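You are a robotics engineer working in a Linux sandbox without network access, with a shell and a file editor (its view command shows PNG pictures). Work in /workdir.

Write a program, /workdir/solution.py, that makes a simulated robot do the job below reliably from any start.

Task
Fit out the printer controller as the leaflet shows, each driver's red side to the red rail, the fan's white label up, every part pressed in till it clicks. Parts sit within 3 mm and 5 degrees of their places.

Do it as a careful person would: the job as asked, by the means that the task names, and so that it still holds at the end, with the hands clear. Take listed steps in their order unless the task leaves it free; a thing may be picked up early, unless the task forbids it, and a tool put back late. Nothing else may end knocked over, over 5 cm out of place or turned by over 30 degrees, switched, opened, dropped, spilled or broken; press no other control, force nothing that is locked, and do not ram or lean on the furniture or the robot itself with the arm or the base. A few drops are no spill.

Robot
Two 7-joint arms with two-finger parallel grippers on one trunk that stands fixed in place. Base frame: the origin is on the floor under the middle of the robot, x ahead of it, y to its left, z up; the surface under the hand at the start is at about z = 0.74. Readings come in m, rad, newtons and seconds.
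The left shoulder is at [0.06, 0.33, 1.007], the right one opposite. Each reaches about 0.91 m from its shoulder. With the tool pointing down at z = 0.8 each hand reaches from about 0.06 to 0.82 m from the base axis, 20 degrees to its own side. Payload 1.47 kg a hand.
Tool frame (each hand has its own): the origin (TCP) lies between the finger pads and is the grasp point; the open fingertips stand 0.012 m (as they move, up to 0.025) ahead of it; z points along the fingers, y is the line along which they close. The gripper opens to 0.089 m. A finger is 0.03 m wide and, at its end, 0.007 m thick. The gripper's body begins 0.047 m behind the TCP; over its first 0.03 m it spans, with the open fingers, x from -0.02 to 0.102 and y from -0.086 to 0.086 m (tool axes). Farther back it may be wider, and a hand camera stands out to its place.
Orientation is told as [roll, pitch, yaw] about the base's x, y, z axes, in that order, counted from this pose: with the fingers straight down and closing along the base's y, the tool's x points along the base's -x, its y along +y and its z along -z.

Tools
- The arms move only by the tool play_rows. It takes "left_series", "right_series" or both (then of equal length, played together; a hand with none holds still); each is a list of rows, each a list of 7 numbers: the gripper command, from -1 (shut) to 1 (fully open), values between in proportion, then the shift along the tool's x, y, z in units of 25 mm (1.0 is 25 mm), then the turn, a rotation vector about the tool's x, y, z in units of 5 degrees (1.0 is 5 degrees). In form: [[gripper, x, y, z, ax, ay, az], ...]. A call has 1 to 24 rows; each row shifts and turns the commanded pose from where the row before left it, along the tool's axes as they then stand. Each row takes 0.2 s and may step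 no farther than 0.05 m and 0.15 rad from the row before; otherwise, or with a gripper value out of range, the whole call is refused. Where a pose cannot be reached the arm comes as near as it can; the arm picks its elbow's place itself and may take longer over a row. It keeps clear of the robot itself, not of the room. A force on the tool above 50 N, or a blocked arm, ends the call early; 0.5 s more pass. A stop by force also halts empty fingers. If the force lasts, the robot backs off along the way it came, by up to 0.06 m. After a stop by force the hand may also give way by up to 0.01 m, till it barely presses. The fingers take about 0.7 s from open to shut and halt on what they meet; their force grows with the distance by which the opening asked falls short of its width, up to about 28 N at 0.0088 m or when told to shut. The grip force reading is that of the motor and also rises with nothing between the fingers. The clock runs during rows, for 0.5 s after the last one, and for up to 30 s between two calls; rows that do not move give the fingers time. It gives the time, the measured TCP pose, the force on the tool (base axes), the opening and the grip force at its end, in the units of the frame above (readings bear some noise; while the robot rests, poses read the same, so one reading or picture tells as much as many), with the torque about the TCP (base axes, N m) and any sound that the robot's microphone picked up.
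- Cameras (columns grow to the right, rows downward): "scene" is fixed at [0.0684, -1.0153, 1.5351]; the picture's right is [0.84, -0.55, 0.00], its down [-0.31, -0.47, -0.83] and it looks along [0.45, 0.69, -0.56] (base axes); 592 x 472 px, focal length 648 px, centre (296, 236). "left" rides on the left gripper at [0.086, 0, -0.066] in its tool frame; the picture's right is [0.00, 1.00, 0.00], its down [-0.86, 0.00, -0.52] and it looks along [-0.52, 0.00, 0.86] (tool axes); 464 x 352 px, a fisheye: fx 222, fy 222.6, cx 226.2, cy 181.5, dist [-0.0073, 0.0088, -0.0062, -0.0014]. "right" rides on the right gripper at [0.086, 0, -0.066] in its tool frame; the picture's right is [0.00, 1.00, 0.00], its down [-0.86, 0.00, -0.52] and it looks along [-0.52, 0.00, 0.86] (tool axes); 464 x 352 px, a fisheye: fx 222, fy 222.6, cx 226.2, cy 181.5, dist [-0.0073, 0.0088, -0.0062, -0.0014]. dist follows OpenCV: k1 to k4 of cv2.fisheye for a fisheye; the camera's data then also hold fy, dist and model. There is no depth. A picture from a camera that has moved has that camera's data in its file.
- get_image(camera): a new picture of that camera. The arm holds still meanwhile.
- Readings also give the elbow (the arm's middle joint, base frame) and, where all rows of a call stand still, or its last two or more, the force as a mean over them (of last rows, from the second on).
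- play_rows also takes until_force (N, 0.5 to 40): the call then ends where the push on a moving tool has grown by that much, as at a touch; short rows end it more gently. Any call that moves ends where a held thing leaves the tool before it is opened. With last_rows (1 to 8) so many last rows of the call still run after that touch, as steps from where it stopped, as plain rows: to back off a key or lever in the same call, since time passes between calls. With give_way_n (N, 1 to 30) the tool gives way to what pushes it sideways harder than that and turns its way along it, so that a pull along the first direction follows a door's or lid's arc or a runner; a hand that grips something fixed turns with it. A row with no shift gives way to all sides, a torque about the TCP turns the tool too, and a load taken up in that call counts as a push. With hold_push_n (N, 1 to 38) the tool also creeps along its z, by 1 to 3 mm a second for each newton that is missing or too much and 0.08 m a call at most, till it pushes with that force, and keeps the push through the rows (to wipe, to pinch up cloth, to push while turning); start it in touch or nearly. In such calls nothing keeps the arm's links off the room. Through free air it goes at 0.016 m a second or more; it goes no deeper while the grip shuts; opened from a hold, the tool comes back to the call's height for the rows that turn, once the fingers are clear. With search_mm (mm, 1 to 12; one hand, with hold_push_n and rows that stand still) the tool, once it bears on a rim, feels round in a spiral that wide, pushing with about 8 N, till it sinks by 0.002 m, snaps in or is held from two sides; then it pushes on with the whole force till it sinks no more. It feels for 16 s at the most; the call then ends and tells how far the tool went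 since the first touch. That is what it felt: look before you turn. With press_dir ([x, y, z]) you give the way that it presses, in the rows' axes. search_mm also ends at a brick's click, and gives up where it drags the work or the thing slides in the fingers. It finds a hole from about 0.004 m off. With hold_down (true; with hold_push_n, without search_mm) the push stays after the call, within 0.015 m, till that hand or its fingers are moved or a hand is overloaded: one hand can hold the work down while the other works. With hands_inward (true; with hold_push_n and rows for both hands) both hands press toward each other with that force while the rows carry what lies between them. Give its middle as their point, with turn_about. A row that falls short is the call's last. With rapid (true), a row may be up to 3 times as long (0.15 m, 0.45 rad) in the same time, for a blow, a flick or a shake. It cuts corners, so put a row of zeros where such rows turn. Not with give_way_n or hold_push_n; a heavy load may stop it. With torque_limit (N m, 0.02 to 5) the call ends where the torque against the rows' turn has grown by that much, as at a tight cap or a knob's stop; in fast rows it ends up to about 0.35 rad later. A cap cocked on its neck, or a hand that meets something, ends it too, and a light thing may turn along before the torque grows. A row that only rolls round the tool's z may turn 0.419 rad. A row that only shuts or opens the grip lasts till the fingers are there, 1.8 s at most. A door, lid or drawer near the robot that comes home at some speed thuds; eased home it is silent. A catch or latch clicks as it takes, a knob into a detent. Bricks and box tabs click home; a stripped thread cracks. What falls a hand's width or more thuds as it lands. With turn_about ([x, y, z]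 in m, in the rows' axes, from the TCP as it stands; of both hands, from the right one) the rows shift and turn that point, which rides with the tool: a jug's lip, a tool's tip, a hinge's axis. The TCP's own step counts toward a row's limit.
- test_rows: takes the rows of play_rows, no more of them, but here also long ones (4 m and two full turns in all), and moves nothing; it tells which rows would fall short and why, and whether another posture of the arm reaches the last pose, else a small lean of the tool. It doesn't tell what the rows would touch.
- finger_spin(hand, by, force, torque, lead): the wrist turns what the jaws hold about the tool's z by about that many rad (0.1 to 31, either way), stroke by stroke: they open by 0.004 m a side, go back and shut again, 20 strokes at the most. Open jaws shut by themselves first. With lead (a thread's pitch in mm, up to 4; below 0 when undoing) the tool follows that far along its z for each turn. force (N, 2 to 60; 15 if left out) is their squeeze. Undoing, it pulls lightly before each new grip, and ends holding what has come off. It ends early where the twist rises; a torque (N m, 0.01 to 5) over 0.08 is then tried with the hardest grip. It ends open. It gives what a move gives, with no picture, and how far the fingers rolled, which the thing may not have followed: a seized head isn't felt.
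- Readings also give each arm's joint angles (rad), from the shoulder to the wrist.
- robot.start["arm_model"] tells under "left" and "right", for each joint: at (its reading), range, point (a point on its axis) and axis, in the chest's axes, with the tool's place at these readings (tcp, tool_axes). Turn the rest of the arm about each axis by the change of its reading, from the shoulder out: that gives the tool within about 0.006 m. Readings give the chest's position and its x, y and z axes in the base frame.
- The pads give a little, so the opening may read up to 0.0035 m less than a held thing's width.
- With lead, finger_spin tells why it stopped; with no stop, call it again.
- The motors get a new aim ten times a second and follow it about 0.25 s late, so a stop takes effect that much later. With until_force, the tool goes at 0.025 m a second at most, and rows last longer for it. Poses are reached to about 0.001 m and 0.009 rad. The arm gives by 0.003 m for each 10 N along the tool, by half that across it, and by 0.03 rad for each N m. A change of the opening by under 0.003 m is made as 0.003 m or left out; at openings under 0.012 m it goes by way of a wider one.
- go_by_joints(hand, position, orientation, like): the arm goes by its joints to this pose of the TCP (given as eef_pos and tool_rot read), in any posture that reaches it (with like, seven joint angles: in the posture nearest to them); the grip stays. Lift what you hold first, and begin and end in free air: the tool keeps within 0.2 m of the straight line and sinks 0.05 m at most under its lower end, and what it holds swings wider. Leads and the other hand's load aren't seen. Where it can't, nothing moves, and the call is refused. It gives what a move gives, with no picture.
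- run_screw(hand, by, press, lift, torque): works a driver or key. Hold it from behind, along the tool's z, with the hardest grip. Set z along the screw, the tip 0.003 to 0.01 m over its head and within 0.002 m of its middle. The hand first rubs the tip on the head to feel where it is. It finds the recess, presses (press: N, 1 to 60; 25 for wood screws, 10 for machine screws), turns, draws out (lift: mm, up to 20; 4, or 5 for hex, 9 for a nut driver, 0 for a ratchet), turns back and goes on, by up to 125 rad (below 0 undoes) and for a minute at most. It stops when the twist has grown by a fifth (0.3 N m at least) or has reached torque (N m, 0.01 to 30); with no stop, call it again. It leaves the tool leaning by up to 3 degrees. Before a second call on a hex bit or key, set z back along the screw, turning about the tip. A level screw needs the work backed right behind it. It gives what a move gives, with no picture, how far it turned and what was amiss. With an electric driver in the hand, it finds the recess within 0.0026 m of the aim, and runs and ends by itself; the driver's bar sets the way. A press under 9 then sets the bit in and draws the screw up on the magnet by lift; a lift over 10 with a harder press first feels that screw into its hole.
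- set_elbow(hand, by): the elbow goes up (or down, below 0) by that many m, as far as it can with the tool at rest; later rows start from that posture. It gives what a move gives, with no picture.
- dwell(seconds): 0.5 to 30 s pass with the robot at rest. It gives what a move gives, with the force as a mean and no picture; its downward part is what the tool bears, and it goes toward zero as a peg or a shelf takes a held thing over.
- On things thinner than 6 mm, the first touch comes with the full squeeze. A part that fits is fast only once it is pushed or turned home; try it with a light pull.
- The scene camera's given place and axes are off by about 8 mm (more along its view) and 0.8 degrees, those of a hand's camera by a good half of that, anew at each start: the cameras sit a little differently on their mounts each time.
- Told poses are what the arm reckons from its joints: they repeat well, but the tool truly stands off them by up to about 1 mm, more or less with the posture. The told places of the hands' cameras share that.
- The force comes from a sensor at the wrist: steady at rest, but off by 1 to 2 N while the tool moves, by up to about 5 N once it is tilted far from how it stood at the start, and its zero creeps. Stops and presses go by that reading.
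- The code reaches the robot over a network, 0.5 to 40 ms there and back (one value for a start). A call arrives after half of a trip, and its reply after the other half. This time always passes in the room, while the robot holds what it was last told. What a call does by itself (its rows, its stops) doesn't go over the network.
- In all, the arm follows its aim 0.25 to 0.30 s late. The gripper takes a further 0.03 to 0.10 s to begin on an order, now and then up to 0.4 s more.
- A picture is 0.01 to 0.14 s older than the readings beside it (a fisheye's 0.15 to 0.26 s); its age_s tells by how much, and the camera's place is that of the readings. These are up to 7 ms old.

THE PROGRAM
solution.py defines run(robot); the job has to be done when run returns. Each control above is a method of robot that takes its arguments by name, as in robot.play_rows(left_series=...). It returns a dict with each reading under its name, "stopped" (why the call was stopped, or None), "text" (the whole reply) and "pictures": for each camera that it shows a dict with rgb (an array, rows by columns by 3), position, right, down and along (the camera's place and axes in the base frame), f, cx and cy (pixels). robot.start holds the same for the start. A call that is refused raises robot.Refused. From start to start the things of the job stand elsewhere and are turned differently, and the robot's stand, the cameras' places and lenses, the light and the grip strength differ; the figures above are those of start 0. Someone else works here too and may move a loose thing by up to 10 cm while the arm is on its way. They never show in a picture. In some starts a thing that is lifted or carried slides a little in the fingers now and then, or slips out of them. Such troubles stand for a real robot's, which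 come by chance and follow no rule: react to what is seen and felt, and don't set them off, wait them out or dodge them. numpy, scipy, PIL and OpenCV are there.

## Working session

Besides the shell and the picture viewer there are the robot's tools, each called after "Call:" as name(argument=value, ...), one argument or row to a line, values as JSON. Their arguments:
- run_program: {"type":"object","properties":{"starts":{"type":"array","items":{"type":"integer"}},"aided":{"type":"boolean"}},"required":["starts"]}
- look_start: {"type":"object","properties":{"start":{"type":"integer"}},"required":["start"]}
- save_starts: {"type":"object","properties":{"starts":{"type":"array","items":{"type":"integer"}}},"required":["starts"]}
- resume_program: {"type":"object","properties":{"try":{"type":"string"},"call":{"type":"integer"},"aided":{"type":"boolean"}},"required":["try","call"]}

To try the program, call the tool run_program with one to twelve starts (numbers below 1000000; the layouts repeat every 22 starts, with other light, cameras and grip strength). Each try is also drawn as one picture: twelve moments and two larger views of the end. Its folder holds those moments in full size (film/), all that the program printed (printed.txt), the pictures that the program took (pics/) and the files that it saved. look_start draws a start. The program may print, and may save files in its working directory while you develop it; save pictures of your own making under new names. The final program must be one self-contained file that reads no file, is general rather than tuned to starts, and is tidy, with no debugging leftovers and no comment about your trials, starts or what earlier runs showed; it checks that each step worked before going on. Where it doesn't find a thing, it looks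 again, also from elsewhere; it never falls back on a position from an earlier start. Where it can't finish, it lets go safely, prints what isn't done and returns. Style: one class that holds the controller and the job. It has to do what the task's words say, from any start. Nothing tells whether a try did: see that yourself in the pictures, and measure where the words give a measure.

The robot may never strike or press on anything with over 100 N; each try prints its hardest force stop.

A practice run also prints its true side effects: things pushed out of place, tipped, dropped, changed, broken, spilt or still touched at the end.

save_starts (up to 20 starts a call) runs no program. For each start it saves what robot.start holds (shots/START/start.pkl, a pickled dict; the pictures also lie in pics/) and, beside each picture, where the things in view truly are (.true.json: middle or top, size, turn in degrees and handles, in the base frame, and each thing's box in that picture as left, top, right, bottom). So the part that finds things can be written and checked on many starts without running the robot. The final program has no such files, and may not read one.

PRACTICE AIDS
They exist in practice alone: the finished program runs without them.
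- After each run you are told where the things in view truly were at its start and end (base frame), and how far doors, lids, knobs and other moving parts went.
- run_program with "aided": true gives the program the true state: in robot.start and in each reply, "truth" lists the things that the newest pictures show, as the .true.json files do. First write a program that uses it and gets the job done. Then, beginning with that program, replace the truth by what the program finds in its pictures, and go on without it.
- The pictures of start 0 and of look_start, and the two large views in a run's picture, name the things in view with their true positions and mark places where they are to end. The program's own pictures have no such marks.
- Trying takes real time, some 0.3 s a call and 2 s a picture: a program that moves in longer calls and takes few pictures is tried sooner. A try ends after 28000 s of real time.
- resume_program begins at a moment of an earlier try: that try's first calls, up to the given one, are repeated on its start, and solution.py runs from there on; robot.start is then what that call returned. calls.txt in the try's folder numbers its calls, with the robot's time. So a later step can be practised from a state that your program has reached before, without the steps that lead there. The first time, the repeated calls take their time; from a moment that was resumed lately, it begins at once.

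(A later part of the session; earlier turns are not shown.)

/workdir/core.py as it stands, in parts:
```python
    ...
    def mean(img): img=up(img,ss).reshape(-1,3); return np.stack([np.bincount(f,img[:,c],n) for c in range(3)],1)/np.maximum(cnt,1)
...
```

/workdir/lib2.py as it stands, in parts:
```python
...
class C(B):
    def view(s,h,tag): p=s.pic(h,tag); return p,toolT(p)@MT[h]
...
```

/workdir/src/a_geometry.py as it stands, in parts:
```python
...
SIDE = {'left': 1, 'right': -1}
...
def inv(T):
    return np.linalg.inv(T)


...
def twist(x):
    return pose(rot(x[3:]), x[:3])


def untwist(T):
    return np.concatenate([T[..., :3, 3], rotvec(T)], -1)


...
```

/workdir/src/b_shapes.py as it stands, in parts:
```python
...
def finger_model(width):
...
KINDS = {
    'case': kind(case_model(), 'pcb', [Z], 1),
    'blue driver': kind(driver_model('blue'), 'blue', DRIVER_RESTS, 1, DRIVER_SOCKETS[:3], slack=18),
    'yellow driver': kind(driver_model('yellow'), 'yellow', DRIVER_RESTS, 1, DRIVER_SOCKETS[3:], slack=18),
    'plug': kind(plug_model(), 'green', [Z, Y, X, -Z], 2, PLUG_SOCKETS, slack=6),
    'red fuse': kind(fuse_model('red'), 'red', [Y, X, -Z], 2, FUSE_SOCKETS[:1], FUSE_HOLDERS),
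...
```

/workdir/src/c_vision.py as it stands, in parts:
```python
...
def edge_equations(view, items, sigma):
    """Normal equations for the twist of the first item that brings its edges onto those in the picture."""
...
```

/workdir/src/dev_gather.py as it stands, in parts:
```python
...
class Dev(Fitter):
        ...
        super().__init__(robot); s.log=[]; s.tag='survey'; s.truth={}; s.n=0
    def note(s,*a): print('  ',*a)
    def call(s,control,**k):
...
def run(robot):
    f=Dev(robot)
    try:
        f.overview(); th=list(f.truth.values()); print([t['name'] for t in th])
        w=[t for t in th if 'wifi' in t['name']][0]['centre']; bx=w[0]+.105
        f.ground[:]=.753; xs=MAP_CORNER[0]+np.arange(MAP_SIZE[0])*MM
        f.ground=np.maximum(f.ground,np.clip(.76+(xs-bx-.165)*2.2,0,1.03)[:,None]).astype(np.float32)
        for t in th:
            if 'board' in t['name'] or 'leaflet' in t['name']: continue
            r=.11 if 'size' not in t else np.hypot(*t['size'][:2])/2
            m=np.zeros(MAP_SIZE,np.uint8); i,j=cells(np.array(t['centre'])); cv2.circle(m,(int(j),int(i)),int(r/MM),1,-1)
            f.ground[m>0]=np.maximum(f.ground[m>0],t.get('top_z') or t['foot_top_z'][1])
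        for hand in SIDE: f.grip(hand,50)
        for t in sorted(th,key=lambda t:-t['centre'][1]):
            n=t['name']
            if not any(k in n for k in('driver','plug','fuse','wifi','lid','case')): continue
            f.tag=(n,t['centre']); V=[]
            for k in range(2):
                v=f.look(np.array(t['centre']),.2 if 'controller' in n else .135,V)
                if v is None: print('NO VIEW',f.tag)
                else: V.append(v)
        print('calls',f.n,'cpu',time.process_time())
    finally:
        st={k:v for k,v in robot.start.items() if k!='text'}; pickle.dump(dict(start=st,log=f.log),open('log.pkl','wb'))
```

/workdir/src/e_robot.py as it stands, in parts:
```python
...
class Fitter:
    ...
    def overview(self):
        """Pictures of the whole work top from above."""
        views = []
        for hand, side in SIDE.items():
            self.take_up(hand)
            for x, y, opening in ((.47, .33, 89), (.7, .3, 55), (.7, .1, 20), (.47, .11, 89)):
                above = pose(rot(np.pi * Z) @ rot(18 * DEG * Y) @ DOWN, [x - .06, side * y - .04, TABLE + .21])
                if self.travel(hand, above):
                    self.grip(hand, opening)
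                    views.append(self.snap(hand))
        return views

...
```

View /workdir/tmp/a.png

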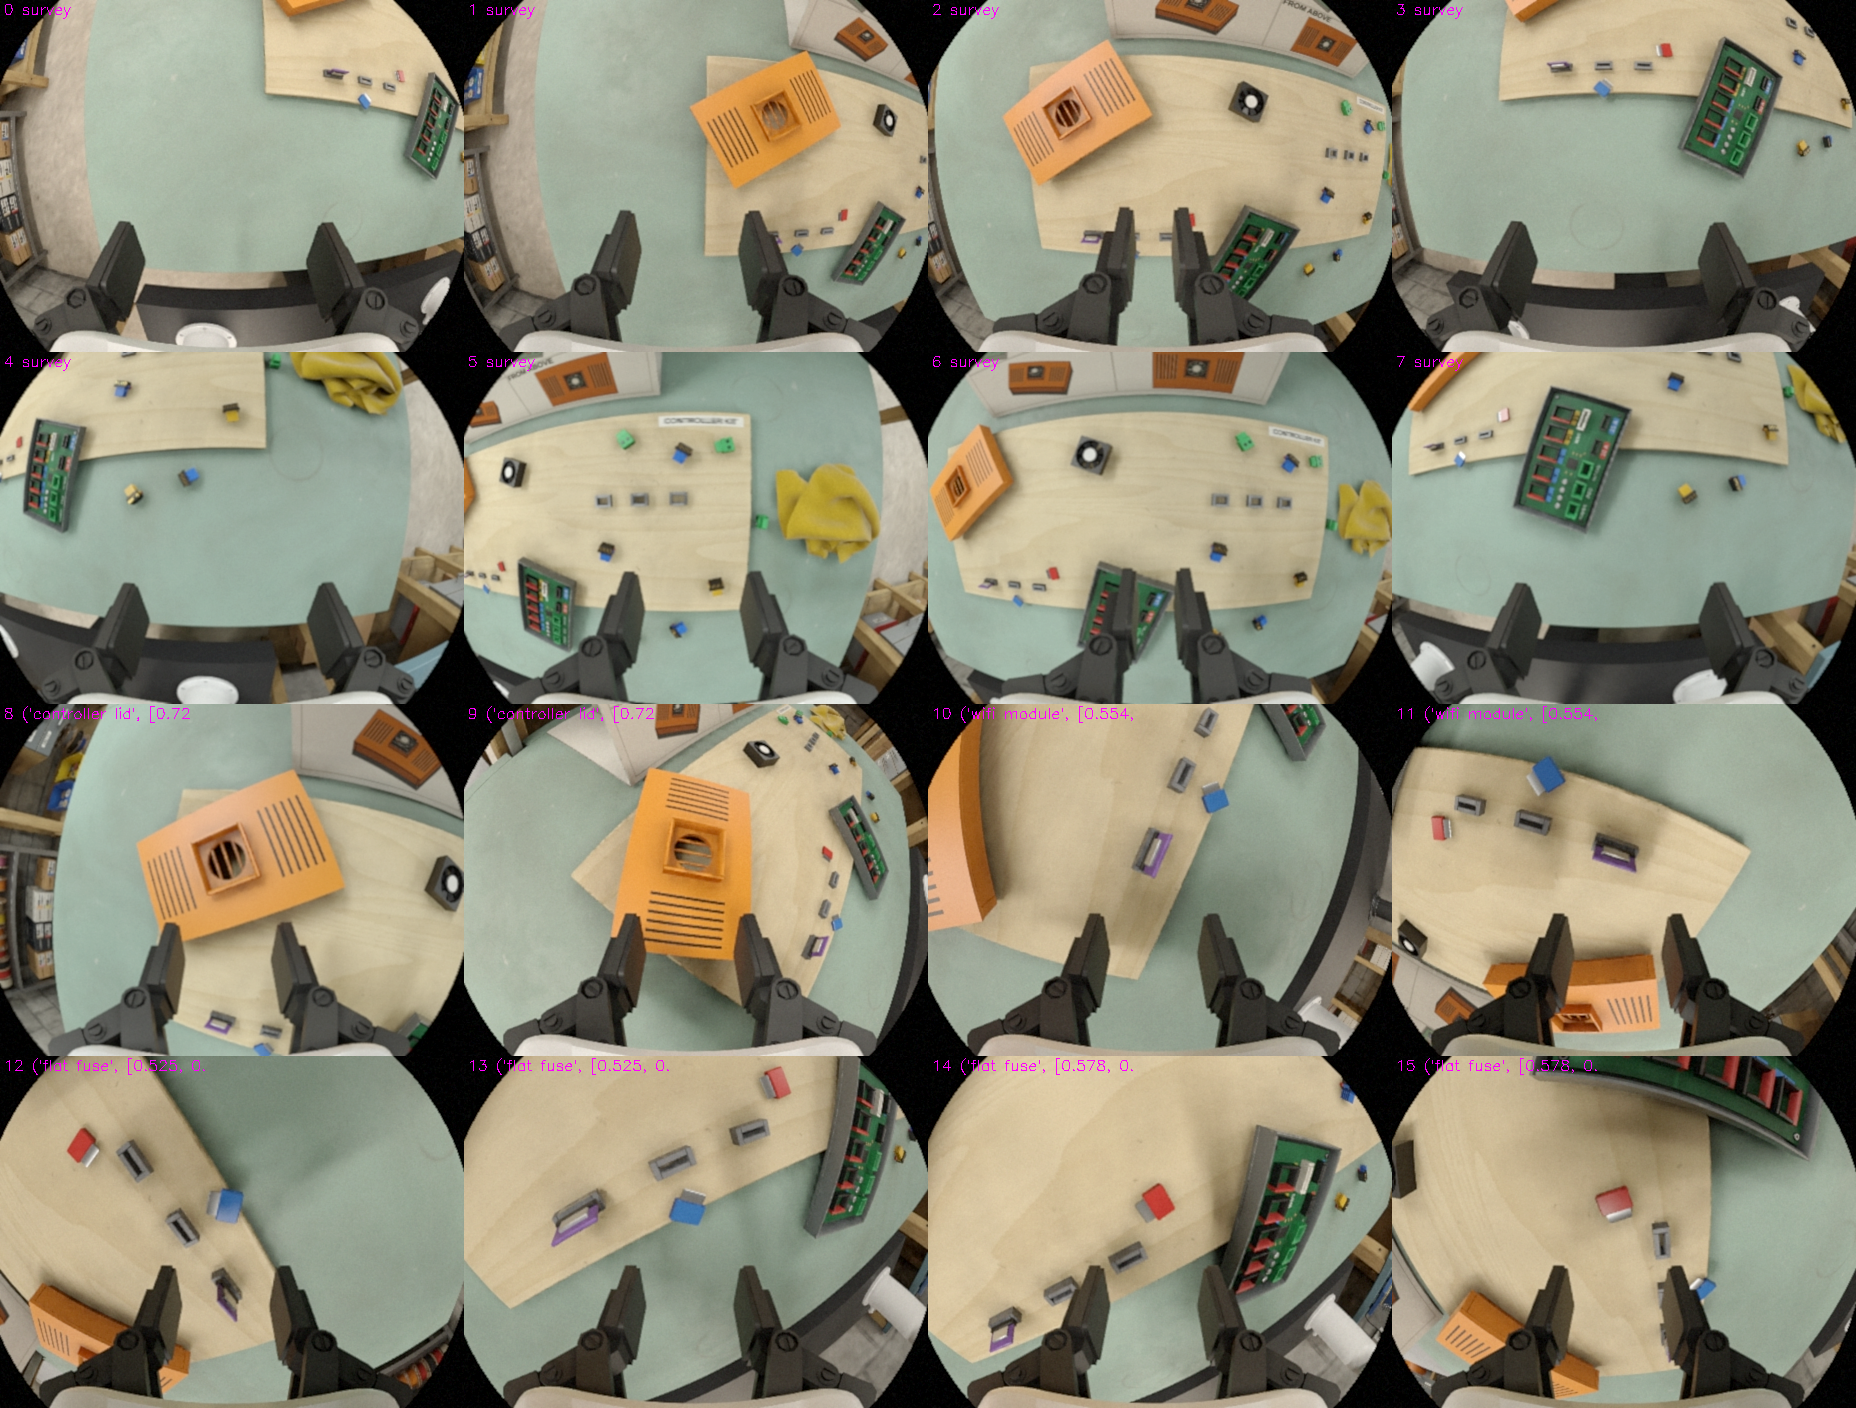

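```bash
cd /workdir; sed -i 's/((.47, .33, 89), (.7, .3, 55), (.7, .1, 20), (.47, .11, 89))/((.53, .28, 55), (.74, .28, 70), (.74, .09, 89), (.53, .09, 25))/; s/side \* y - .04, TABLE + .21/side * y - .05, TABLE + .21/' src/e_robot.py; sed -i "s/    def note(s,\*a): print('  ',\*a)/    def note(s,*a):\n        if a[0]!='travel': print('  ',*a)/; s/; print(\[t\['name'\] for t in th\])//" src/dev_gather.py; cat src/a_geometry.py src/b_shapes.py src/c_vision.py src/e_robot.py src/dev_gather.py > solution.py
```

```text
(no output)
```

Call:
run_program(
  starts=[111,112,113,114,115,116,117,118,119,120,121],
  aided=true,
)

```text
start 111: the program ran to its end; ended at 183 s after 145 calls; force stops 0; side effects: none; picture: runs/013_start111/film.png
truly, at the start (base frame, m): controller case middle [0.653, 0.018, 0.762], turned -91.0 degrees; driver module middle [0.822, -0.199, 0.76], turned -115.0 degrees; driver module middle [0.517, -0.058, 0.748], turned -133.0 degrees; driver module middle [0.713, -0.284, 0.76], turned -71.0 degrees; driver module middle [0.53, 0.05, 0.748], turned -142.0 degrees; driver module middle [0.812, -0.24, 0.76], turned -104.0 degrees; terminal plug middle [0.699, -0.215, 0.758], turned 99.0 degrees; terminal plug middle [0.718, -0.329, 0.749], turned -133.0 degrees; terminal plug middle [0.782, -0.279, 0.758], turned 63.0 degrees; flat fuse middle [0.613, 0.33, 0.755], turned 132.0 degrees; flat fuse middle [0.59, 0.157, 0.755], turned 4.0 degrees; wifi module middle [0.611, 0.254, 0.767], turned -91.0 degrees; controller lid middle [0.71, 0.294, 0.774], turned -92.0 degrees; lid fan middle [0.81, -0.088, 0.762], turned -21.0 degrees
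truly, at the end (base frame, m): controller case middle [0.653, 0.018, 0.762], turned -91.0 degrees; driver module middle [0.822, -0.199, 0.76], turned -115.0 degrees; driver module middle [0.517, -0.058, 0.748], turned -133.0 degrees; driver module middle [0.713, -0.284, 0.76], turned -71.0 degrees; driver module middle [0.53, 0.05, 0.748], turned -142.0 degrees; driver module middle [0.812, -0.24, 0.76], turned -104.0 degrees; terminal plug middle [0.699, -0.215, 0.758], turned 99.0 degrees; terminal plug middle [0.718, -0.329, 0.749], turned -133.0 degrees; terminal plug middle [0.782, -0.279, 0.758], turned 63.0 degrees; flat fuse middle [0.613, 0.33, 0.755], turned 132.0 degrees; flat fuse middle [0.59, 0.157, 0.755], turned 4.0 degrees; wifi module middle [0.611, 0.254, 0.767], turned -91.0 degrees; controller lid middle [0.753, 0.226, 0.774], turned -89.0 degrees; lid fan middle [0.81, -0.088, 0.762], turned -21.0 degrees; microfibre cloth middle [0.708, -0.463, 0.76], its own corners [[0.696, -0.448, 0.741], [0.653, -0.533, 0.741], [0.78, -0.477, 0.741], [0.773, -0.36, 0.741]], 22% lying open; controller kit board middle [0.713, 0.017, 0.75], turned -91.0 degrees
calls 109 cpu 9.13720017

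start 112: the program ran to its end; ended at 176 s after 141 calls; force stops 0; side effects: none; picture: runs/013_start112/film.png
truly, at the start (base frame, m): controller case middle [0.497, -0.057, 0.758], turned 47.0 degrees; driver module middle [0.544, -0.347, 0.76], turned 48.0 degrees; driver module middle [0.524, -0.286, 0.76], turned -110.0 degrees; driver module middle [0.611, -0.259, 0.76], turned 7.0 degrees; driver module middle [0.467, -0.206, 0.748], turned 143.0 degrees; driver module middle [0.742, -0.272, 0.76], turned 114.0 degrees; terminal plug middle [0.659, -0.28, 0.758], turned -116.0 degrees; terminal plug middle [0.687, -0.369, 0.758], turned 127.0 degrees; terminal plug middle [0.732, -0.203, 0.758], turned -32.0 degrees; flat fuse middle [0.534, 0.225, 0.755], turned -41.0 degrees; flat fuse middle [0.587, 0.083, 0.755], turned 86.0 degrees; wifi module middle [0.561, 0.178, 0.767], turned -91.0 degrees; controller lid middle [0.716, 0.217, 0.774], turned -96.0 degrees; lid fan middle [0.727, -0.156, 0.762], turned -94.0 degrees; controller kit board middle [0.661, -0.059, 0.75], turned -91.0 degrees; microfibre cloth middle [0.658, -0.513, 0.76], its own corners [[0.646, -0.498, 0.741], [0.603, -0.583, 0.741], [0.73, -0.527, 0.741], [0.723, -0.41, 0.741]], 22% lying open
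truly, at the end (base frame, m): controller case middle [0.497, -0.057, 0.758], turned 47.0 degrees; driver module middle [0.544, -0.347, 0.76], turned 48.0 degrees; driver module middle [0.524, -0.286, 0.76], turned -110.0 degrees; driver module middle [0.611, -0.259, 0.76], turned 7.0 degrees; driver module middle [0.467, -0.206, 0.748], turned 143.0 degrees; driver module middle [0.742, -0.272, 0.76], turned 114.0 degrees; terminal plug middle [0.659, -0.28, 0.758], turned -116.0 degrees; terminal plug middle [0.687, -0.369, 0.758], turned 127.0 degrees; terminal plug middle [0.732, -0.203, 0.758], turned -32.0 degrees; flat fuse middle [0.534, 0.225, 0.755], turned -41.0 degrees; flat fuse middle [0.587, 0.083, 0.755], turned 86.0 degrees; wifi module middle [0.561, 0.178, 0.767], turned -91.0 degrees; controller lid middle [0.716, 0.217, 0.774], turned -96.0 degrees; lid fan middle [0.727, -0.156, 0.762], turned -94.0 degrees; microfibre cloth middle [0.658, -0.513, 0.76], its own corners [[0.646, -0.498, 0.741], [0.603, -0.583, 0.741], [0.73, -0.527, 0.741], [0.723, -0.41, 0.741]], 22% lying open; controller kit board middle [0.661, -0.059, 0.75], turned -91.0 degrees
calls 105 cpu 9.691085113

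start 113: the program ran to its end; ended at 158 s after 138 calls; force stops 0; side effects: none; picture: runs/013_start113/film.png
truly, at the start (base frame, m): controller case middle [0.443, -0.085, 0.757], turned 12.0 degrees; driver module middle [0.69, -0.237, 0.76], turned 38.0 degrees; driver module middle [0.412, 0.057, 0.748], turned -99.0 degrees; driver module middle [0.554, -0.324, 0.76], turned -165.0 degrees; driver module middle [0.45, -0.185, 0.748], turned -141.0 degrees; driver module middle [0.613, -0.359, 0.76], turned -83.0 degrees; terminal plug middle [0.652, -0.211, 0.758], turned -148.0 degrees; terminal plug middle [0.665, -0.31, 0.758], turned -119.0 degrees; terminal plug middle [0.567, -0.188, 0.758], turned 3.0 degrees; flat fuse middle [0.447, 0.046, 0.743], turned 174.0 degrees; flat fuse middle [0.476, 0.086, 0.755], turned 43.0 degrees; wifi module middle [0.511, 0.187, 0.767], turned -91.0 degrees; controller lid middle [0.642, 0.151, 0.774], turned 149.0 degrees; lid fan middle [0.702, -0.126, 0.762], turned 74.0 degrees; microfibre cloth middle [0.608, -0.513, 0.76], its own corners [[0.596, -0.498, 0.741], [0.553, -0.582, 0.741], [0.68, -0.527, 0.741], [0.673, -0.41, 0.741]], 22% lying open; controller kit board middle [0.613, -0.049, 0.75], turned -91.0 degrees
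truly, at the end (base frame, m): controller case middle [0.443, -0.085, 0.757], turned 12.0 degrees; driver module middle [0.69, -0.237, 0.76], turned 38.0 degrees; driver module middle [0.412, 0.057, 0.748], turned -99.0 degrees; driver module middle [0.554, -0.324, 0.76], turned -165.0 degrees; driver module middle [0.45, -0.185, 0.748], turned -141.0 degrees; driver module middle [0.613, -0.359, 0.76], turned -83.0 degrees; terminal plug middle [0.652, -0.211, 0.758], turned -148.0 degrees; terminal plug middle [0.665, -0.31, 0.758], turned -119.0 degrees; terminal plug middle [0.567, -0.188, 0.758], turned 3.0 degrees; flat fuse middle [0.447, 0.046, 0.743], turned 174.0 degrees; flat fuse middle [0.476, 0.086, 0.755], turned 43.0 degrees; wifi module middle [0.511, 0.187, 0.767], turned -91.0 degrees; controller lid middle [0.642, 0.151, 0.774], turned 149.0 degrees; lid fan middle [0.702, -0.126, 0.762], turned 74.0 degrees; microfibre cloth middle [0.608, -0.513, 0.76], its own corners [[0.596, -0.498, 0.741], [0.553, -0.582, 0.741], [0.68, -0.527, 0.741], [0.673, -0.41, 0.741]], 22% lying open; controller kit board middle [0.613, -0.049, 0.75], turned -91.0 degrees
calls 102 cpu 9.739956912

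start 114: the program ran to its end; ended at 178 s after 144 calls; force stops 0; side effects: none; picture: runs/013_start114/film.png
truly, at the start (base frame, m): controller case middle [0.599, 0.01, 0.762], turned -90.0 degrees; driver module middle [0.766, -0.196, 0.76], turned 149.0 degrees; driver module middle [0.494, -0.151, 0.748], turned -73.0 degrees; driver module middle [0.698, -0.311, 0.76], turned -8.0 degrees; driver module middle [0.478, 0.097, 0.748], turned 63.0 degrees; driver module middle [0.616, -0.296, 0.76], turned 180.0 degrees; terminal plug middle [0.722, -0.204, 0.758], turned 109.0 degrees; terminal plug middle [0.818, -0.127, 0.75], turned 1.0 degrees; terminal plug middle [0.723, -0.171, 0.758], turned -4.0 degrees; flat fuse middle [0.5, 0.073, 0.743], turned -69.0 degrees; flat fuse middle [0.505, 0.281, 0.743], turned -170.0 degrees; wifi module middle [0.554, 0.245, 0.767], turned -90.0 degrees; controller lid middle [0.705, 0.261, 0.774], turned -161.0 degrees; lid fan middle [0.722, 0.073, 0.762], turned 75.0 degrees
truly, at the end (base frame, m): controller case middle [0.599, 0.01, 0.762], turned -90.0 degrees; driver module middle [0.766, -0.196, 0.76], turned 149.0 degrees; driver module middle [0.494, -0.151, 0.748], turned -73.0 degrees; driver module middle [0.698, -0.311, 0.76], turned -8.0 degrees; driver module middle [0.616, -0.296, 0.76], turned 180.0 degrees; terminal plug middle [0.722, -0.204, 0.758], turned 109.0 degrees; terminal plug middle [0.818, -0.127, 0.75], turned 1.0 degrees; terminal plug middle [0.723, -0.171, 0.758], turned -4.0 degrees; wifi module middle [0.554, 0.245, 0.767], turned -90.0 degrees; controller lid middle [0.686, 0.199, 0.774], turned -160.0 degrees; microfibre cloth middle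 [0.658, -0.463, 0.76], its own corners [[0.646, -0.448, 0.741], [0.603, -0.533, 0.741], [0.73, -0.477, 0.741], [0.723, -0.36, 0.741]], 22% lying open; controller kit board middle [0.659, 0.01, 0.75], turned -90.0 degrees; leaflet middle [0.924, 0.01, 0.873], turned -90.0 degrees
calls 108 cpu 9.146355307

start 115: the program ran to its end; ended at 161 s after 136 calls; force stops 0; side effects: none; picture: runs/013_start115/film.png
truly, at the start (base frame, m): controller case middle [0.549, -0.04, 0.762], turned -90.0 degrees; driver module middle [0.688, -0.232, 0.76], turned -59.0 degrees; driver module middle [0.448, 0.074, 0.748], turned 52.0 degrees; driver module middle [0.695, -0.27, 0.76], turned 18.0 degrees; driver module middle [0.427, -0.147, 0.748], turned -161.0 degrees; driver module middle [0.544, -0.344, 0.76], turned -15.0 degrees; terminal plug middle [0.598, -0.17, 0.758], turned 44.0 degrees; terminal plug middle [0.597, -0.307, 0.758], turned 3.0 degrees; terminal plug middle [0.705, -0.17, 0.758], turned -166.0 degrees; flat fuse middle [0.428, 0.007, 0.743], turned -20.0 degrees; flat fuse middle [0.406, -0.03, 0.743], turned 176.0 degrees; wifi module middle [0.504, 0.195, 0.767], turned -90.0 degrees; controller lid middle [0.643, 0.157, 0.774], turned 28.0 degrees; lid fan middle [0.684, -0.103, 0.762], turned -19.0 degrees; controller kit board middle [0.609, -0.04, 0.75], turned -90.0 degrees
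truly, at the end (base frame, m): controller case middle [0.549, -0.04, 0.762], turned -90.0 degrees; driver module middle [0.688, -0.232, 0.76], turned -59.0 degrees; driver module middle [0.448, 0.074, 0.748], turned 52.0 degrees; driver module middle [0.695, -0.27, 0.76], turned 18.0 degrees; driver module middle [0.37, -0.084, 0.748], turned -140.0 degrees; driver module middle [0.544, -0.344, 0.76], turned -15.0 degrees; terminal plug middle [0.598, -0.17, 0.758], turned 44.0 degrees; terminal plug middle [0.597, -0.307, 0.758], turned 3.0 degrees; terminal plug middle [0.705, -0.17, 0.758], turned -166.0 degrees; flat fuse middle [0.428, 0.007, 0.743], turned -20.0 degrees; flat fuse middle [0.406, -0.03, 0.743], turned 176.0 degrees; wifi module middle [0.504, 0.195, 0.767], turned -90.0 degrees; controller lid middle [0.643, 0.157, 0.774], turned 28.0 degrees; lid fan middle [0.684, -0.103, 0.762], turned -19.0 degrees; microfibre cloth middle [0.608, -0.513, 0.76], its own corners [[0.596, -0.498, 0.741], [0.553, -0.582, 0.741], [0.68, -0.527, 0.741], [0.673, -0.41, 0.741]], 22% lying open; controller kit board middle [0.609, -0.04, 0.75], turned -90.0 degrees
calls 100 cpu 9.555744822

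start 116: the program ran to its end; ended at 150 s after 137 calls; force stops 0; side effects: none; picture: runs/013_start116/film.png
truly, at the start (base frame, m): controller case middle [0.43, -0.038, 0.757], turned 157.0 degrees; driver module middle [0.712, -0.24, 0.76], turned -86.0 degrees; driver module middle [0.441, -0.245, 0.748], turned 102.0 degrees; driver module middle [0.742, -0.188, 0.76], turned -14.0 degrees; driver module middle [0.456, 0.077, 0.748], turned -49.0 degrees; driver module middle [0.569, -0.085, 0.76], turned 6.0 degrees; terminal plug middle [0.624, -0.176, 0.758], turned 26.0 degrees; terminal plug middle [0.54, -0.312, 0.758], turned -10.0 degrees; terminal plug middle [0.673, -0.214, 0.758], turned -122.0 degrees; flat fuse middle [0.479, 0.245, 0.755], turned -92.0 degrees; flat fuse middle [0.536, 0.299, 0.755], turned -16.0 degrees; wifi module middle [0.505, 0.22, 0.767], turned -90.0 degrees; controller lid middle [0.683, 0.177, 0.774], turned 90.0 degrees; lid fan middle [0.579, -0.016, 0.762], turned 177.0 degrees; controller kit board middle [0.611, -0.015, 0.75], turned -90.0 degrees
truly, at the end (base frame, m): controller case middle [0.43, -0.038, 0.757], turned 157.0 degrees; driver module middle [0.712, -0.24, 0.76], turned -86.0 degrees; driver module middle [0.441, -0.245, 0.748], turned 102.0 degrees; driver module middle [0.742, -0.188, 0.76], turned -14.0 degrees; driver module middle [0.456, 0.077, 0.748], turned -49.0 degrees; driver module middle [0.569, -0.085, 0.76], turned 6.0 degrees; terminal plug middle [0.624, -0.176, 0.758], turned 26.0 degrees; terminal plug middle [0.54, -0.312, 0.758], turned -10.0 degrees; terminal plug middle [0.673, -0.214, 0.758], turned -122.0 degrees; flat fuse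 middle [0.479, 0.245, 0.755], turned -92.0 degrees; flat fuse middle [0.536, 0.299, 0.755], turned -16.0 degrees; wifi module middle [0.505, 0.22, 0.767], turned -90.0 degrees; controller lid middle [0.683, 0.177, 0.774], turned 90.0 degrees; lid fan middle [0.579, -0.016, 0.762], turned 177.0 degrees; microfibre cloth middle [0.608, -0.513, 0.76], its own corners [[0.596, -0.498, 0.741], [0.553, -0.582, 0.741], [0.68, -0.527, 0.741], [0.673, -0.41, 0.741]], 22% lying open; controller kit board middle [0.611, -0.015, 0.75], turned -90.0 degrees
calls 101 cpu 9.69892135

start 117: the program ran to its end; ended at 170 s after 141 calls; force stops 0; side effects: none; picture: runs/013_start117/film.png
truly, at the start (base frame, m): controller case middle [0.549, -0.04, 0.762], turned -90.0 degrees; driver module middle [0.658, -0.368, 0.76], turned -157.0 degrees; driver module middle [0.411, -0.07, 0.748], turned 156.0 degrees; driver module middle [0.599, -0.362, 0.76], turned -5.0 degrees; driver module middle [0.458, -0.059, 0.753], turned -174.0 degrees; driver module middle [0.643, -0.327, 0.76], turned -20.0 degrees; terminal plug middle [0.738, -0.237, 0.758], turned -139.0 degrees; terminal plug middle [0.535, -0.343, 0.758], turned 87.0 degrees; terminal plug middle [0.5, -0.317, 0.758], turned 71.0 degrees; flat fuse middle [0.424, 0.11, 0.743], turned 47.0 degrees; flat fuse middle [0.508, 0.243, 0.755], turned 42.0 degrees; wifi module middle [0.504, 0.195, 0.767], turned -90.0 degrees; controller lid middle [0.66, 0.158, 0.774], turned 57.0 degrees; lid fan middle [0.665, 0.002, 0.762], turned -139.0 degrees; controller kit board middle [0.609, -0.04, 0.75], turned -90.0 degrees
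truly, at the end (base frame, m): controller case middle [0.549, -0.04, 0.762], turned -90.0 degrees; driver module middle [0.709, -0.295, 0.76], turned -154.0 degrees; driver module middle [0.411, -0.07, 0.748], turned 156.0 degrees; driver module middle [0.599, -0.362, 0.76], turned -5.0 degrees; driver module middle [0.458, -0.059, 0.753], turned -174.0 degrees; driver module middle [0.643, -0.327, 0.76], turned -20.0 degrees; terminal plug middle [0.738, -0.237, 0.758], turned -139.0 degrees; terminal plug middle [0.535, -0.343, 0.758], turned 87.0 degrees; terminal plug middle [0.5, -0.317, 0.758], turned 71.0 degrees; flat fuse middle [0.424, 0.11, 0.743], turned 47.0 degrees; flat fuse middle [0.508, 0.243, 0.755], turned 42.0 degrees; wifi module middle [0.504, 0.195, 0.767], turned -90.0 degrees; controller lid middle [0.66, 0.158, 0.774], turned 57.0 degrees; lid fan middle [0.665, 0.002, 0.762], turned -139.0 degrees; microfibre cloth middle [0.608, -0.513, 0.76], its own corners [[0.596, -0.498, 0.741], [0.553, -0.582, 0.741], [0.68, -0.527, 0.741], [0.673, -0.41, 0.741]], 22% lying open; controller kit board middle [0.609, -0.04, 0.75], turned -90.0 degrees
calls 105 cpu 9.656928658

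start 118: the program ran to its end; ended at 183 s after 147 calls; force stops 0; side effects: none; picture: runs/013_start118/film.png
truly, at the start (base frame, m): controller case middle [0.649, -0.04, 0.762], turned -90.0 degrees; driver module middle [0.733, -0.329, 0.76], turned 7.0 degrees; driver module middle [0.5, -0.212, 0.748], turned -138.0 degrees; driver module middle [0.769, -0.328, 0.76], turned 47.0 degrees; driver module middle [0.545, -0.096, 0.748], turned -88.0 degrees; driver module middle [0.826, -0.236, 0.76], turned 97.0 degrees; terminal plug middle [0.772, -0.185, 0.758], turned 33.0 degrees; terminal plug middle [0.7, -0.279, 0.758], turned -72.0 degrees; terminal plug middle [0.604, -0.325, 0.758], turned 50.0 degrees; flat fuse middle [0.545, -0.13, 0.743], turned -126.0 degrees; flat fuse middle [0.518, 0.097, 0.743], turned -180.0 degrees; wifi module middle [0.604, 0.195, 0.767], turned -90.0 degrees; controller lid middle [0.751, 0.195, 0.774], turned 45.0 degrees; lid fan middle [0.8, -0.112, 0.762], turned 14.0 degrees; controller kit board middle [0.709, -0.04, 0.75], turned -90.0 degrees
truly, at the end (base frame, m): controller case middle [0.649, -0.04, 0.762], turned -90.0 degrees; driver module middle [0.733, -0.329, 0.76], turned 7.0 degrees; driver module middle [0.5, -0.212, 0.748], turned -138.0 degrees; driver module middle [0.769, -0.328, 0.76], turned 47.0 degrees; driver module middle [0.547, -0.013, 0.748], turned -82.0 degrees; driver module middle [0.826, -0.236, 0.76], turned 97.0 degrees; terminal plug middle [0.772, -0.185, 0.758], turned 33.0 degrees; terminal plug middle [0.7, -0.279, 0.758], turned -72.0 degrees; terminal plug middle [0.604, -0.325, 0.758], turned 50.0 degrees; flat fuse middle [0.545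, -0.13, 0.743], turned -126.0 degrees; flat fuse middle [0.518, 0.097, 0.743], turned -180.0 degrees; wifi module middle [0.604, 0.195, 0.767], turned -90.0 degrees; controller lid middle [0.751, 0.195, 0.774], turned 45.0 degrees; lid fan middle [0.8, -0.112, 0.762], turned 14.0 degrees; microfibre cloth middle [0.708, -0.513, 0.76], its own corners [[0.696, -0.498, 0.741], [0.653, -0.583, 0.741], [0.78, -0.527, 0.741], [0.773, -0.41, 0.741]], 22% lying open; controller kit board middle [0.709, -0.04, 0.75], turned -90.0 degrees
calls 111 cpu 9.894952119

start 119: the program ran to its end; ended at 156 s after 137 calls; force stops 0; side effects: none; picture: runs/013_start119/film.png
truly, at the start (base frame, m): controller case middle [0.549, -0.006, 0.762], turned -112.0 degrees; driver module middle [0.652, -0.31, 0.76], turned -62.0 degrees; driver module middle [0.416, -0.149, 0.748], turned -154.0 degrees; driver module middle [0.694, -0.261, 0.76], turned 19.0 degrees; driver module middle [0.43, 0.04, 0.748], turned 13.0 degrees; driver module middle [0.677, -0.16, 0.76], turned 100.0 degrees; terminal plug middle [0.717, -0.149, 0.758], turned 110.0 degrees; terminal plug middle [0.595, -0.146, 0.758], turned -22.0 degrees; terminal plug middle [0.588, -0.217, 0.758], turned -66.0 degrees; flat fuse middle [0.526, -0.16, 0.755], turned 108.0 degrees; flat fuse middle [0.546, 0.154, 0.755], turned -72.0 degrees; wifi module middle [0.499, 0.245, 0.767], turned -90.0 degrees; controller lid middle [0.661, 0.214, 0.774], turned -167.0 degrees; lid fan middle [0.731, 0.02, 0.762], turned -20.0 degrees; controller kit board middle [0.606, 0.01, 0.75], turned -90.0 degrees
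truly, at the end (base frame, m): controller case middle [0.549, -0.006, 0.762], turned -112.0 degrees; driver module middle [0.652, -0.31, 0.76], turned -62.0 degrees; driver module middle [0.416, -0.149, 0.748], turned -154.0 degrees; driver module middle [0.694, -0.261, 0.76], turned 19.0 degrees; driver module middle [0.408, -0.041, 0.748], turned 15.0 degrees; driver module middle [0.677, -0.16, 0.76], turned 100.0 degrees; terminal plug middle [0.717, -0.149, 0.758], turned 110.0 degrees; terminal plug middle [0.595, -0.146, 0.758], turned -22.0 degrees; terminal plug middle [0.588, -0.217, 0.758], turned -66.0 degrees; flat fuse middle [0.526, -0.16, 0.755], turned 108.0 degrees; flat fuse middle [0.546, 0.154, 0.755], turned -72.0 degrees; wifi module middle [0.499, 0.245, 0.767], turned -90.0 degrees; controller lid middle [0.661, 0.214, 0.774], turned -167.0 degrees; lid fan middle [0.731, 0.02, 0.762], turned -20.0 degrees; microfibre cloth middle [0.608, -0.463, 0.76], its own corners [[0.597, -0.448, 0.741], [0.553, -0.532, 0.741], [0.681, -0.476, 0.741], [0.673, -0.359, 0.741]], 22% lying open; controller kit board middle [0.606, 0.01, 0.75], turned -90.0 degrees
calls 101 cpu 9.172383301

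start 120: the program ran to its end; ended at 159 s after 135 calls; force stops 0; side effects: none; picture: runs/013_start120/film.png
truly, at the start (base frame, m): controller case middle [0.457, -0.023, 0.759], turned -4.0 degrees; driver module middle [0.678, -0.245, 0.76], turned 81.0 degrees; driver module middle [0.429, -0.104, 0.748], turned -76.0 degrees; driver module middle [0.496, -0.327, 0.76], turned -72.0 degrees; driver module middle [0.435, -0.268, 0.748], turned -59.0 degrees; driver module middle [0.602, -0.233, 0.76], turned -70.0 degrees; terminal plug middle [0.669, -0.359, 0.758], turned -71.0 degrees; terminal plug middle [0.706, -0.332, 0.758], turned 136.0 degrees; terminal plug middle [0.624, -0.347, 0.758], turned 139.0 degrees; flat fuse middle [0.51, -0.112, 0.755], turned -19.0 degrees; flat fuse middle [0.44, 0.073, 0.743], turned 123.0 degrees; wifi module middle [0.504, 0.195, 0.767], turned -90.0 degrees; controller lid middle [0.611, 0.184, 0.774], turned 93.0 degrees; lid fan middle [0.722, -0.153, 0.762], turned -29.0 degrees; controller kit board middle [0.609, -0.04, 0.75], turned -90.0 degrees
truly, at the end (base frame, m): controller case middle [0.457, -0.023, 0.759], turned -4.0 degrees; driver module middle [0.678, -0.245, 0.76], turned 81.0 degrees; driver module middle [0.429, -0.104, 0.748], turned -76.0 degrees; driver module middle [0.496, -0.327, 0.76], turned -72.0 degrees; driver module middle [0.435, -0.268, 0.748], turned -59.0 degrees; driver module middle [0.602, -0.233, 0.76], turned -70.0 degrees; terminal plug middle [0.669, -0.359, 0.758], turned -71.0 degrees; terminal plug middle [0.706, -0.332, 0.758], turned 136.0 degrees; terminal plug middle [0.624, -0.347, 0.758], turned 139.0 degrees; flat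 fuse middle [0.51, -0.112, 0.755], turned -19.0 degrees; flat fuse middle [0.44, 0.073, 0.743], turned 123.0 degrees; wifi module middle [0.504, 0.195, 0.767], turned -90.0 degrees; controller lid middle [0.611, 0.184, 0.774], turned 93.0 degrees; lid fan middle [0.722, -0.153, 0.762], turned -29.0 degrees; microfibre cloth middle [0.608, -0.513, 0.76], its own corners [[0.596, -0.498, 0.741], [0.553, -0.582, 0.741], [0.68, -0.527, 0.741], [0.673, -0.41, 0.741]], 22% lying open; controller kit board middle [0.609, -0.04, 0.75], turned -90.0 degrees
calls 99 cpu 9.063153226

start 121: the program ran to its end; ended at 179 s after 150 calls; force stops 0; side effects: none; picture: runs/013_start121/film.png
truly, at the start (base frame, m): controller case middle [0.699, 0.06, 0.762], turned -90.0 degrees; driver module middle [0.719, 0.174, 0.76], turned 9.0 degrees; driver module middle [0.589, -0.071, 0.748], turned -124.0 degrees; driver module middle [0.779, -0.228, 0.76], turned 116.0 degrees; driver module middle [0.586, 0.122, 0.748], turned 101.0 degrees; driver module middle [0.728, -0.164, 0.76], turned -174.0 degrees; terminal plug middle [0.758, -0.266, 0.758], turned -13.0 degrees; terminal plug middle [0.742, -0.214, 0.758], turned -84.0 degrees; terminal plug middle [0.837, -0.199, 0.758], turned 103.0 degrees; flat fuse middle [0.59, 0.2, 0.743], turned 12.0 degrees; flat fuse middle [0.608, -0.023, 0.743], turned -170.0 degrees; wifi module middle [0.654, 0.295, 0.767], turned -90.0 degrees; controller lid middle [0.768, 0.3, 0.774], turned -45.0 degrees; lid fan middle [0.83, -0.053, 0.762], turned -41.0 degrees
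truly, at the end (base frame, m): controller case middle [0.699, 0.06, 0.762], turned -90.0 degrees; driver module middle [0.589, -0.071, 0.748], turned -124.0 degrees; driver module middle [0.779, -0.228, 0.76], turned 116.0 degrees; driver module middle [0.728, -0.164, 0.76], turned -174.0 degrees; terminal plug middle [0.758, -0.266, 0.758], turned -13.0 degrees; terminal plug middle [0.742, -0.214, 0.758], turned -84.0 degrees; terminal plug middle [0.837, -0.199, 0.758], turned 103.0 degrees; flat fuse middle [0.608, -0.023, 0.743], turned -170.0 degrees; controller lid middle [0.768, 0.3, 0.774], turned -45.0 degrees; lid fan middle [0.83, -0.053, 0.762], turned -41.0 degrees; microfibre cloth middle [0.758, -0.413, 0.76], its own corners [[0.747, -0.398, 0.741], [0.703, -0.483, 0.741], [0.83, -0.427, 0.741], [0.823, -0.31, 0.741]], 22% lying open; controller kit board middle [0.759, 0.06, 0.75], turned -90.0 degrees; leaflet middle [1.013, 0.055, 0.873], turned -90.0 degrees
calls 114 cpu 9.556621993
```

```bash
cd /workdir
cat > off.py <<'E'
import pickle,time,glob,sys
def load_src(names='a_geometry b_shapes c_vision'):
    return ''.join(open('/workdir/src/%s.py'%n).read() for n in names.split())
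def logfile(n): return sorted(glob.glob('/workdir/runs/*_start%d/log.pkl'%n))[0]
E
cat > /tmp/t.py <<'E'
from off import *
exec(load_src('a_geometry b_shapes c_vision e_robot'))
np.set_printoptions(suppress=True,linewidth=170,precision=2)
for n in range(110,122):
    D=pickle.load(open(logfile(n),'rb')); f=Fitter(Record(start=D['start']))
    for hand in SIDE:
        V=[Record(hand=hand,lens=f.lenses[hand],image=l['rgb'].astype(np.float32)/255,tool=l['tool'],fingers=finger_model(l['width'])) for l in D['log'] if l['hand']==hand]
        out=[]; t0=time.time()
        for views in(V[:4],V[4:8]):
            T0=T=inv(f.mounts[hand]); 
            for s in(6,5,4,3,3,2,2,1.5,1,1,.7,.7,.7):
                H,g=map(sum,zip(*[edge_equations(v,[(v.fingers,T)],s) for v in views]))
                P=np.diag([1e4]*3+[3e3]*3); T=T@twist(np.linalg.solve(H+P,g-P@untwist(inv(T0)@T)))
            out.append(untwist(inv(T0)@T)*np.repeat([1e3,57.3],3))
        print(n,hand,out[0],out[1]-out[0],np.sqrt(np.diag(H)).round(-1),'%.1f'%(time.time()-t0))
    print('   table',[ (255*np.median(l['rgb'][170:200,180:280].reshape(-1,3)/255,0)).astype(int).tolist() for l in D['log'][:8]][::1])
E
export OMP_NUM_THREADS=1 OPENBLAS_NUM_THREADS=1 PYTHONPATH=/workdir; python3 /tmp/t.py | grep -v table
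```

```text
Traceback (most recent call last):
  File "/tmp/t.py", line 2, in <module>
    exec(load_src('a_geometry b_shapes c_vision e_robot'))
    ~~~~^^^^^^^^^^^^^^^^^^^^^^^^^^^^^^^^^^^^^^^^^^^^^^^^^^
  File "<string>", line 10, in <module>
ModuleNotFoundError: No module named 'cv2'
```

```bash
cd /workdir; cat > env.sh <<'E'
export OMP_NUM_THREADS=1 OPENBLAS_NUM_THREADS=1 PYTHONPATH=/workdir:$PYTHONPATH
E
. ./env.sh; python3 /tmp/t.py | grep -v table
```

```text
110 left [ 4.96 -0.74 -2.69 -0.07 -0.51  0.04] [ 0.1  -0.04 -0.31 -0.05 -0.22 -0.05] [21380. 39370. 16950.   830.   400.   650.] 2.5
110 right [-0.51  2.83 -2.84  0.02 -0.69 -0.28] [ 0.13 -0.01 -0.3   0.04 -0.14  0.15] [18810. 36590. 16550.   800.   370.   590.] 2.3
111 left [-2.83 -3.46 -1.97 -0.49 -0.57  0.19] [ 0.48  0.34 -0.25  0.82 -1.59  0.41] [13620. 26850. 11240.   580.   240.   420.] 2.3
111 right [ 2.9   0.2   0.77  0.16 -0.34 -0.38] [-0.    0.02 -0.08  0.02 -0.12  0.09] [19650. 35170. 16160.   800.   390.   610.] 2.4
112 left [-1.71  2.89  3.53  0.08 -0.36  0.64] [-0.14 -0.05 -0.07  0.04 -0.15 -0.11] [15760. 32540. 13060.   680.   320.   520.] 2.3
112 right [ 7.37  1.67 -3.95 -0.11  0.28 -0.16] [-0.09  0.08 -0.04  0.11 -0.32  0.12] [21710. 40530. 17600.   860.   420.   690.] 2.4Traceback (most recent call last):
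  File "/tmp/t.py", line 12, in <module>
    H,g=map(sum,zip(*[edge_equations(v,[(v.fingers,T)],s) for v in views]))
    ^^^
ValueError: not enough values to unpack (expected 2, got 0)
```

```bash
cd /workdir; . ./env.sh; cat > /tmp/t.py <<'E'
from off import *
exec(load_src('a_geometry b_shapes c_vision e_robot'))
np.set_printoptions(suppress=True,linewidth=170,precision=2)
A=[]
for n in range(110,122):
    D=pickle.load(open(logfile(n),'rb')); f=Fitter(Record(start=D['start']))
    print(n,''.join(l['hand'][0].upper() if l['tag']=='survey' else l['hand'][0] for l in D['log']))
    for hand in SIDE:
        V=[Record(hand=hand,lens=f.lenses[hand],image=l['rgb'].astype(np.float32)/255,tool=l['tool'],fingers=finger_model(l['width'])) for l in D['log'] if l['hand']==hand]
        T0=T=inv(f.mounts[hand]); 
        for s in(6,5,4,3,3,2,2,1.5,1,1,.7,.7,.7):
            H,g=map(sum,zip(*[edge_equations(v,[(v.fingers,T)],s) for v in V[:4]]))
            P=np.diag([1e4]*3+[1e3]*3); T=T@twist(np.linalg.solve(H+P,g-P@untwist(inv(T0)@T)))
        A.append(untwist(inv(T0)@T)*np.repeat([1e3,57.3],3)); print('   ',A[-1])
print(np.mean(A,0),np.std(A,0))
E
python3 /tmp/t.py
```

```text
110 LLLLRRRRrlllllllllllllllrrrrrrrrrrrr
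    [ 4.95 -0.74 -2.69 -0.07 -0.52  0.04]
    [-0.52  2.83 -2.84  0.01 -0.74 -0.29]
111 LLLLRRRRrlllllllllllllrrrrrrrrrrrrrr
    [-2.83 -3.45 -1.97 -0.46 -0.66  0.21]
    [ 2.9   0.2   0.76  0.15 -0.35 -0.38]
112 LLLLRRRRrrrlllllllllrrrrrrrrrrrrrrrr
    [-1.71  2.89  3.53  0.08 -0.37  0.64]
    [ 7.39  1.67 -3.96 -0.11  0.29 -0.17]
113 LLLLRRRRrrrrrrrrrrrrrrrrrrrrrrrrrrrr
    [ 0.24 -0.21  0.39  0.03 -0.33 -0.01]
    [-3.58  2.32 -1.95 -0.15 -0.79  0.41]
114 LLLLRRRRlllllllllllllllrrrrrrrrrrrrr
    [-1.89 -1.65  0.3   2.79 -4.3   2.81]
    [ 0.51 -2.97  1.59  1.67  1.23  1.2 ]
115 LLLLRRRRrrrrrrrrrrrrrrrrrrrrrrrrrrrr
    [-1.84 -1.15  0.27  3.54 -2.82  5.26]
    [-2.6   1.62  1.53 -3.85  0.38 -5.17]
116 LLLLRRRRrrrrrrrrrrrrrrrrrrrrrrrrrrrr
    [-1.34 -1.61 -0.61  2.04 -2.56  4.59]
    [ 1.09 -1.5  -0.3   0.73  0.92  1.06]
117 LLLLRRRRrrrrrrrrrrrrrrrrrrrrrrrrrrrr
    [-0.56 -2.32  1.54  0.33 -0.17 -0.4 ]
    [-0.31 -1.29  0.02  3.66 -1.54  4.35]
118 LLLLRRRRrrrlllllllrrrrrrrrrrrrrrrrrr
    [-0.42 -0.6  -0.87  0.3  -0.29  0.12]
    [-3.27  1.72  0.01 -2.65 -3.37 -1.09]
119 LLLLRRRRrrrrrrrrrrrrrrrrrrrrrrrrrrrr
    [ 0.17 -1.59  2.74  0.24  0.09  0.66]
    [-0.54 -2.33  2.45  0.52 -0.05  0.04]
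120 LLLLRRRRrrrrrrrrrrrrrrrrrrrrrrrrrrrr
    [ 0.91  2.73 -3.37 -0.07 -1.02 -0.14]
    [-3.51  0.82  4.76  0.02 -0.39 -0.25]
121 LLLLRRRRrlllllllllllllllllllrrrrrrrr
    [ 4.89  0.77 -2.74 -0.12 -0.13 -0.03]
    [-4.82 -0.44  4.14  0.17 -0.03 -0.29]
[-0.28 -0.18  0.11  0.37 -0.73  0.55] [2.88 1.87 2.35 1.59 1.29 2.05]
```

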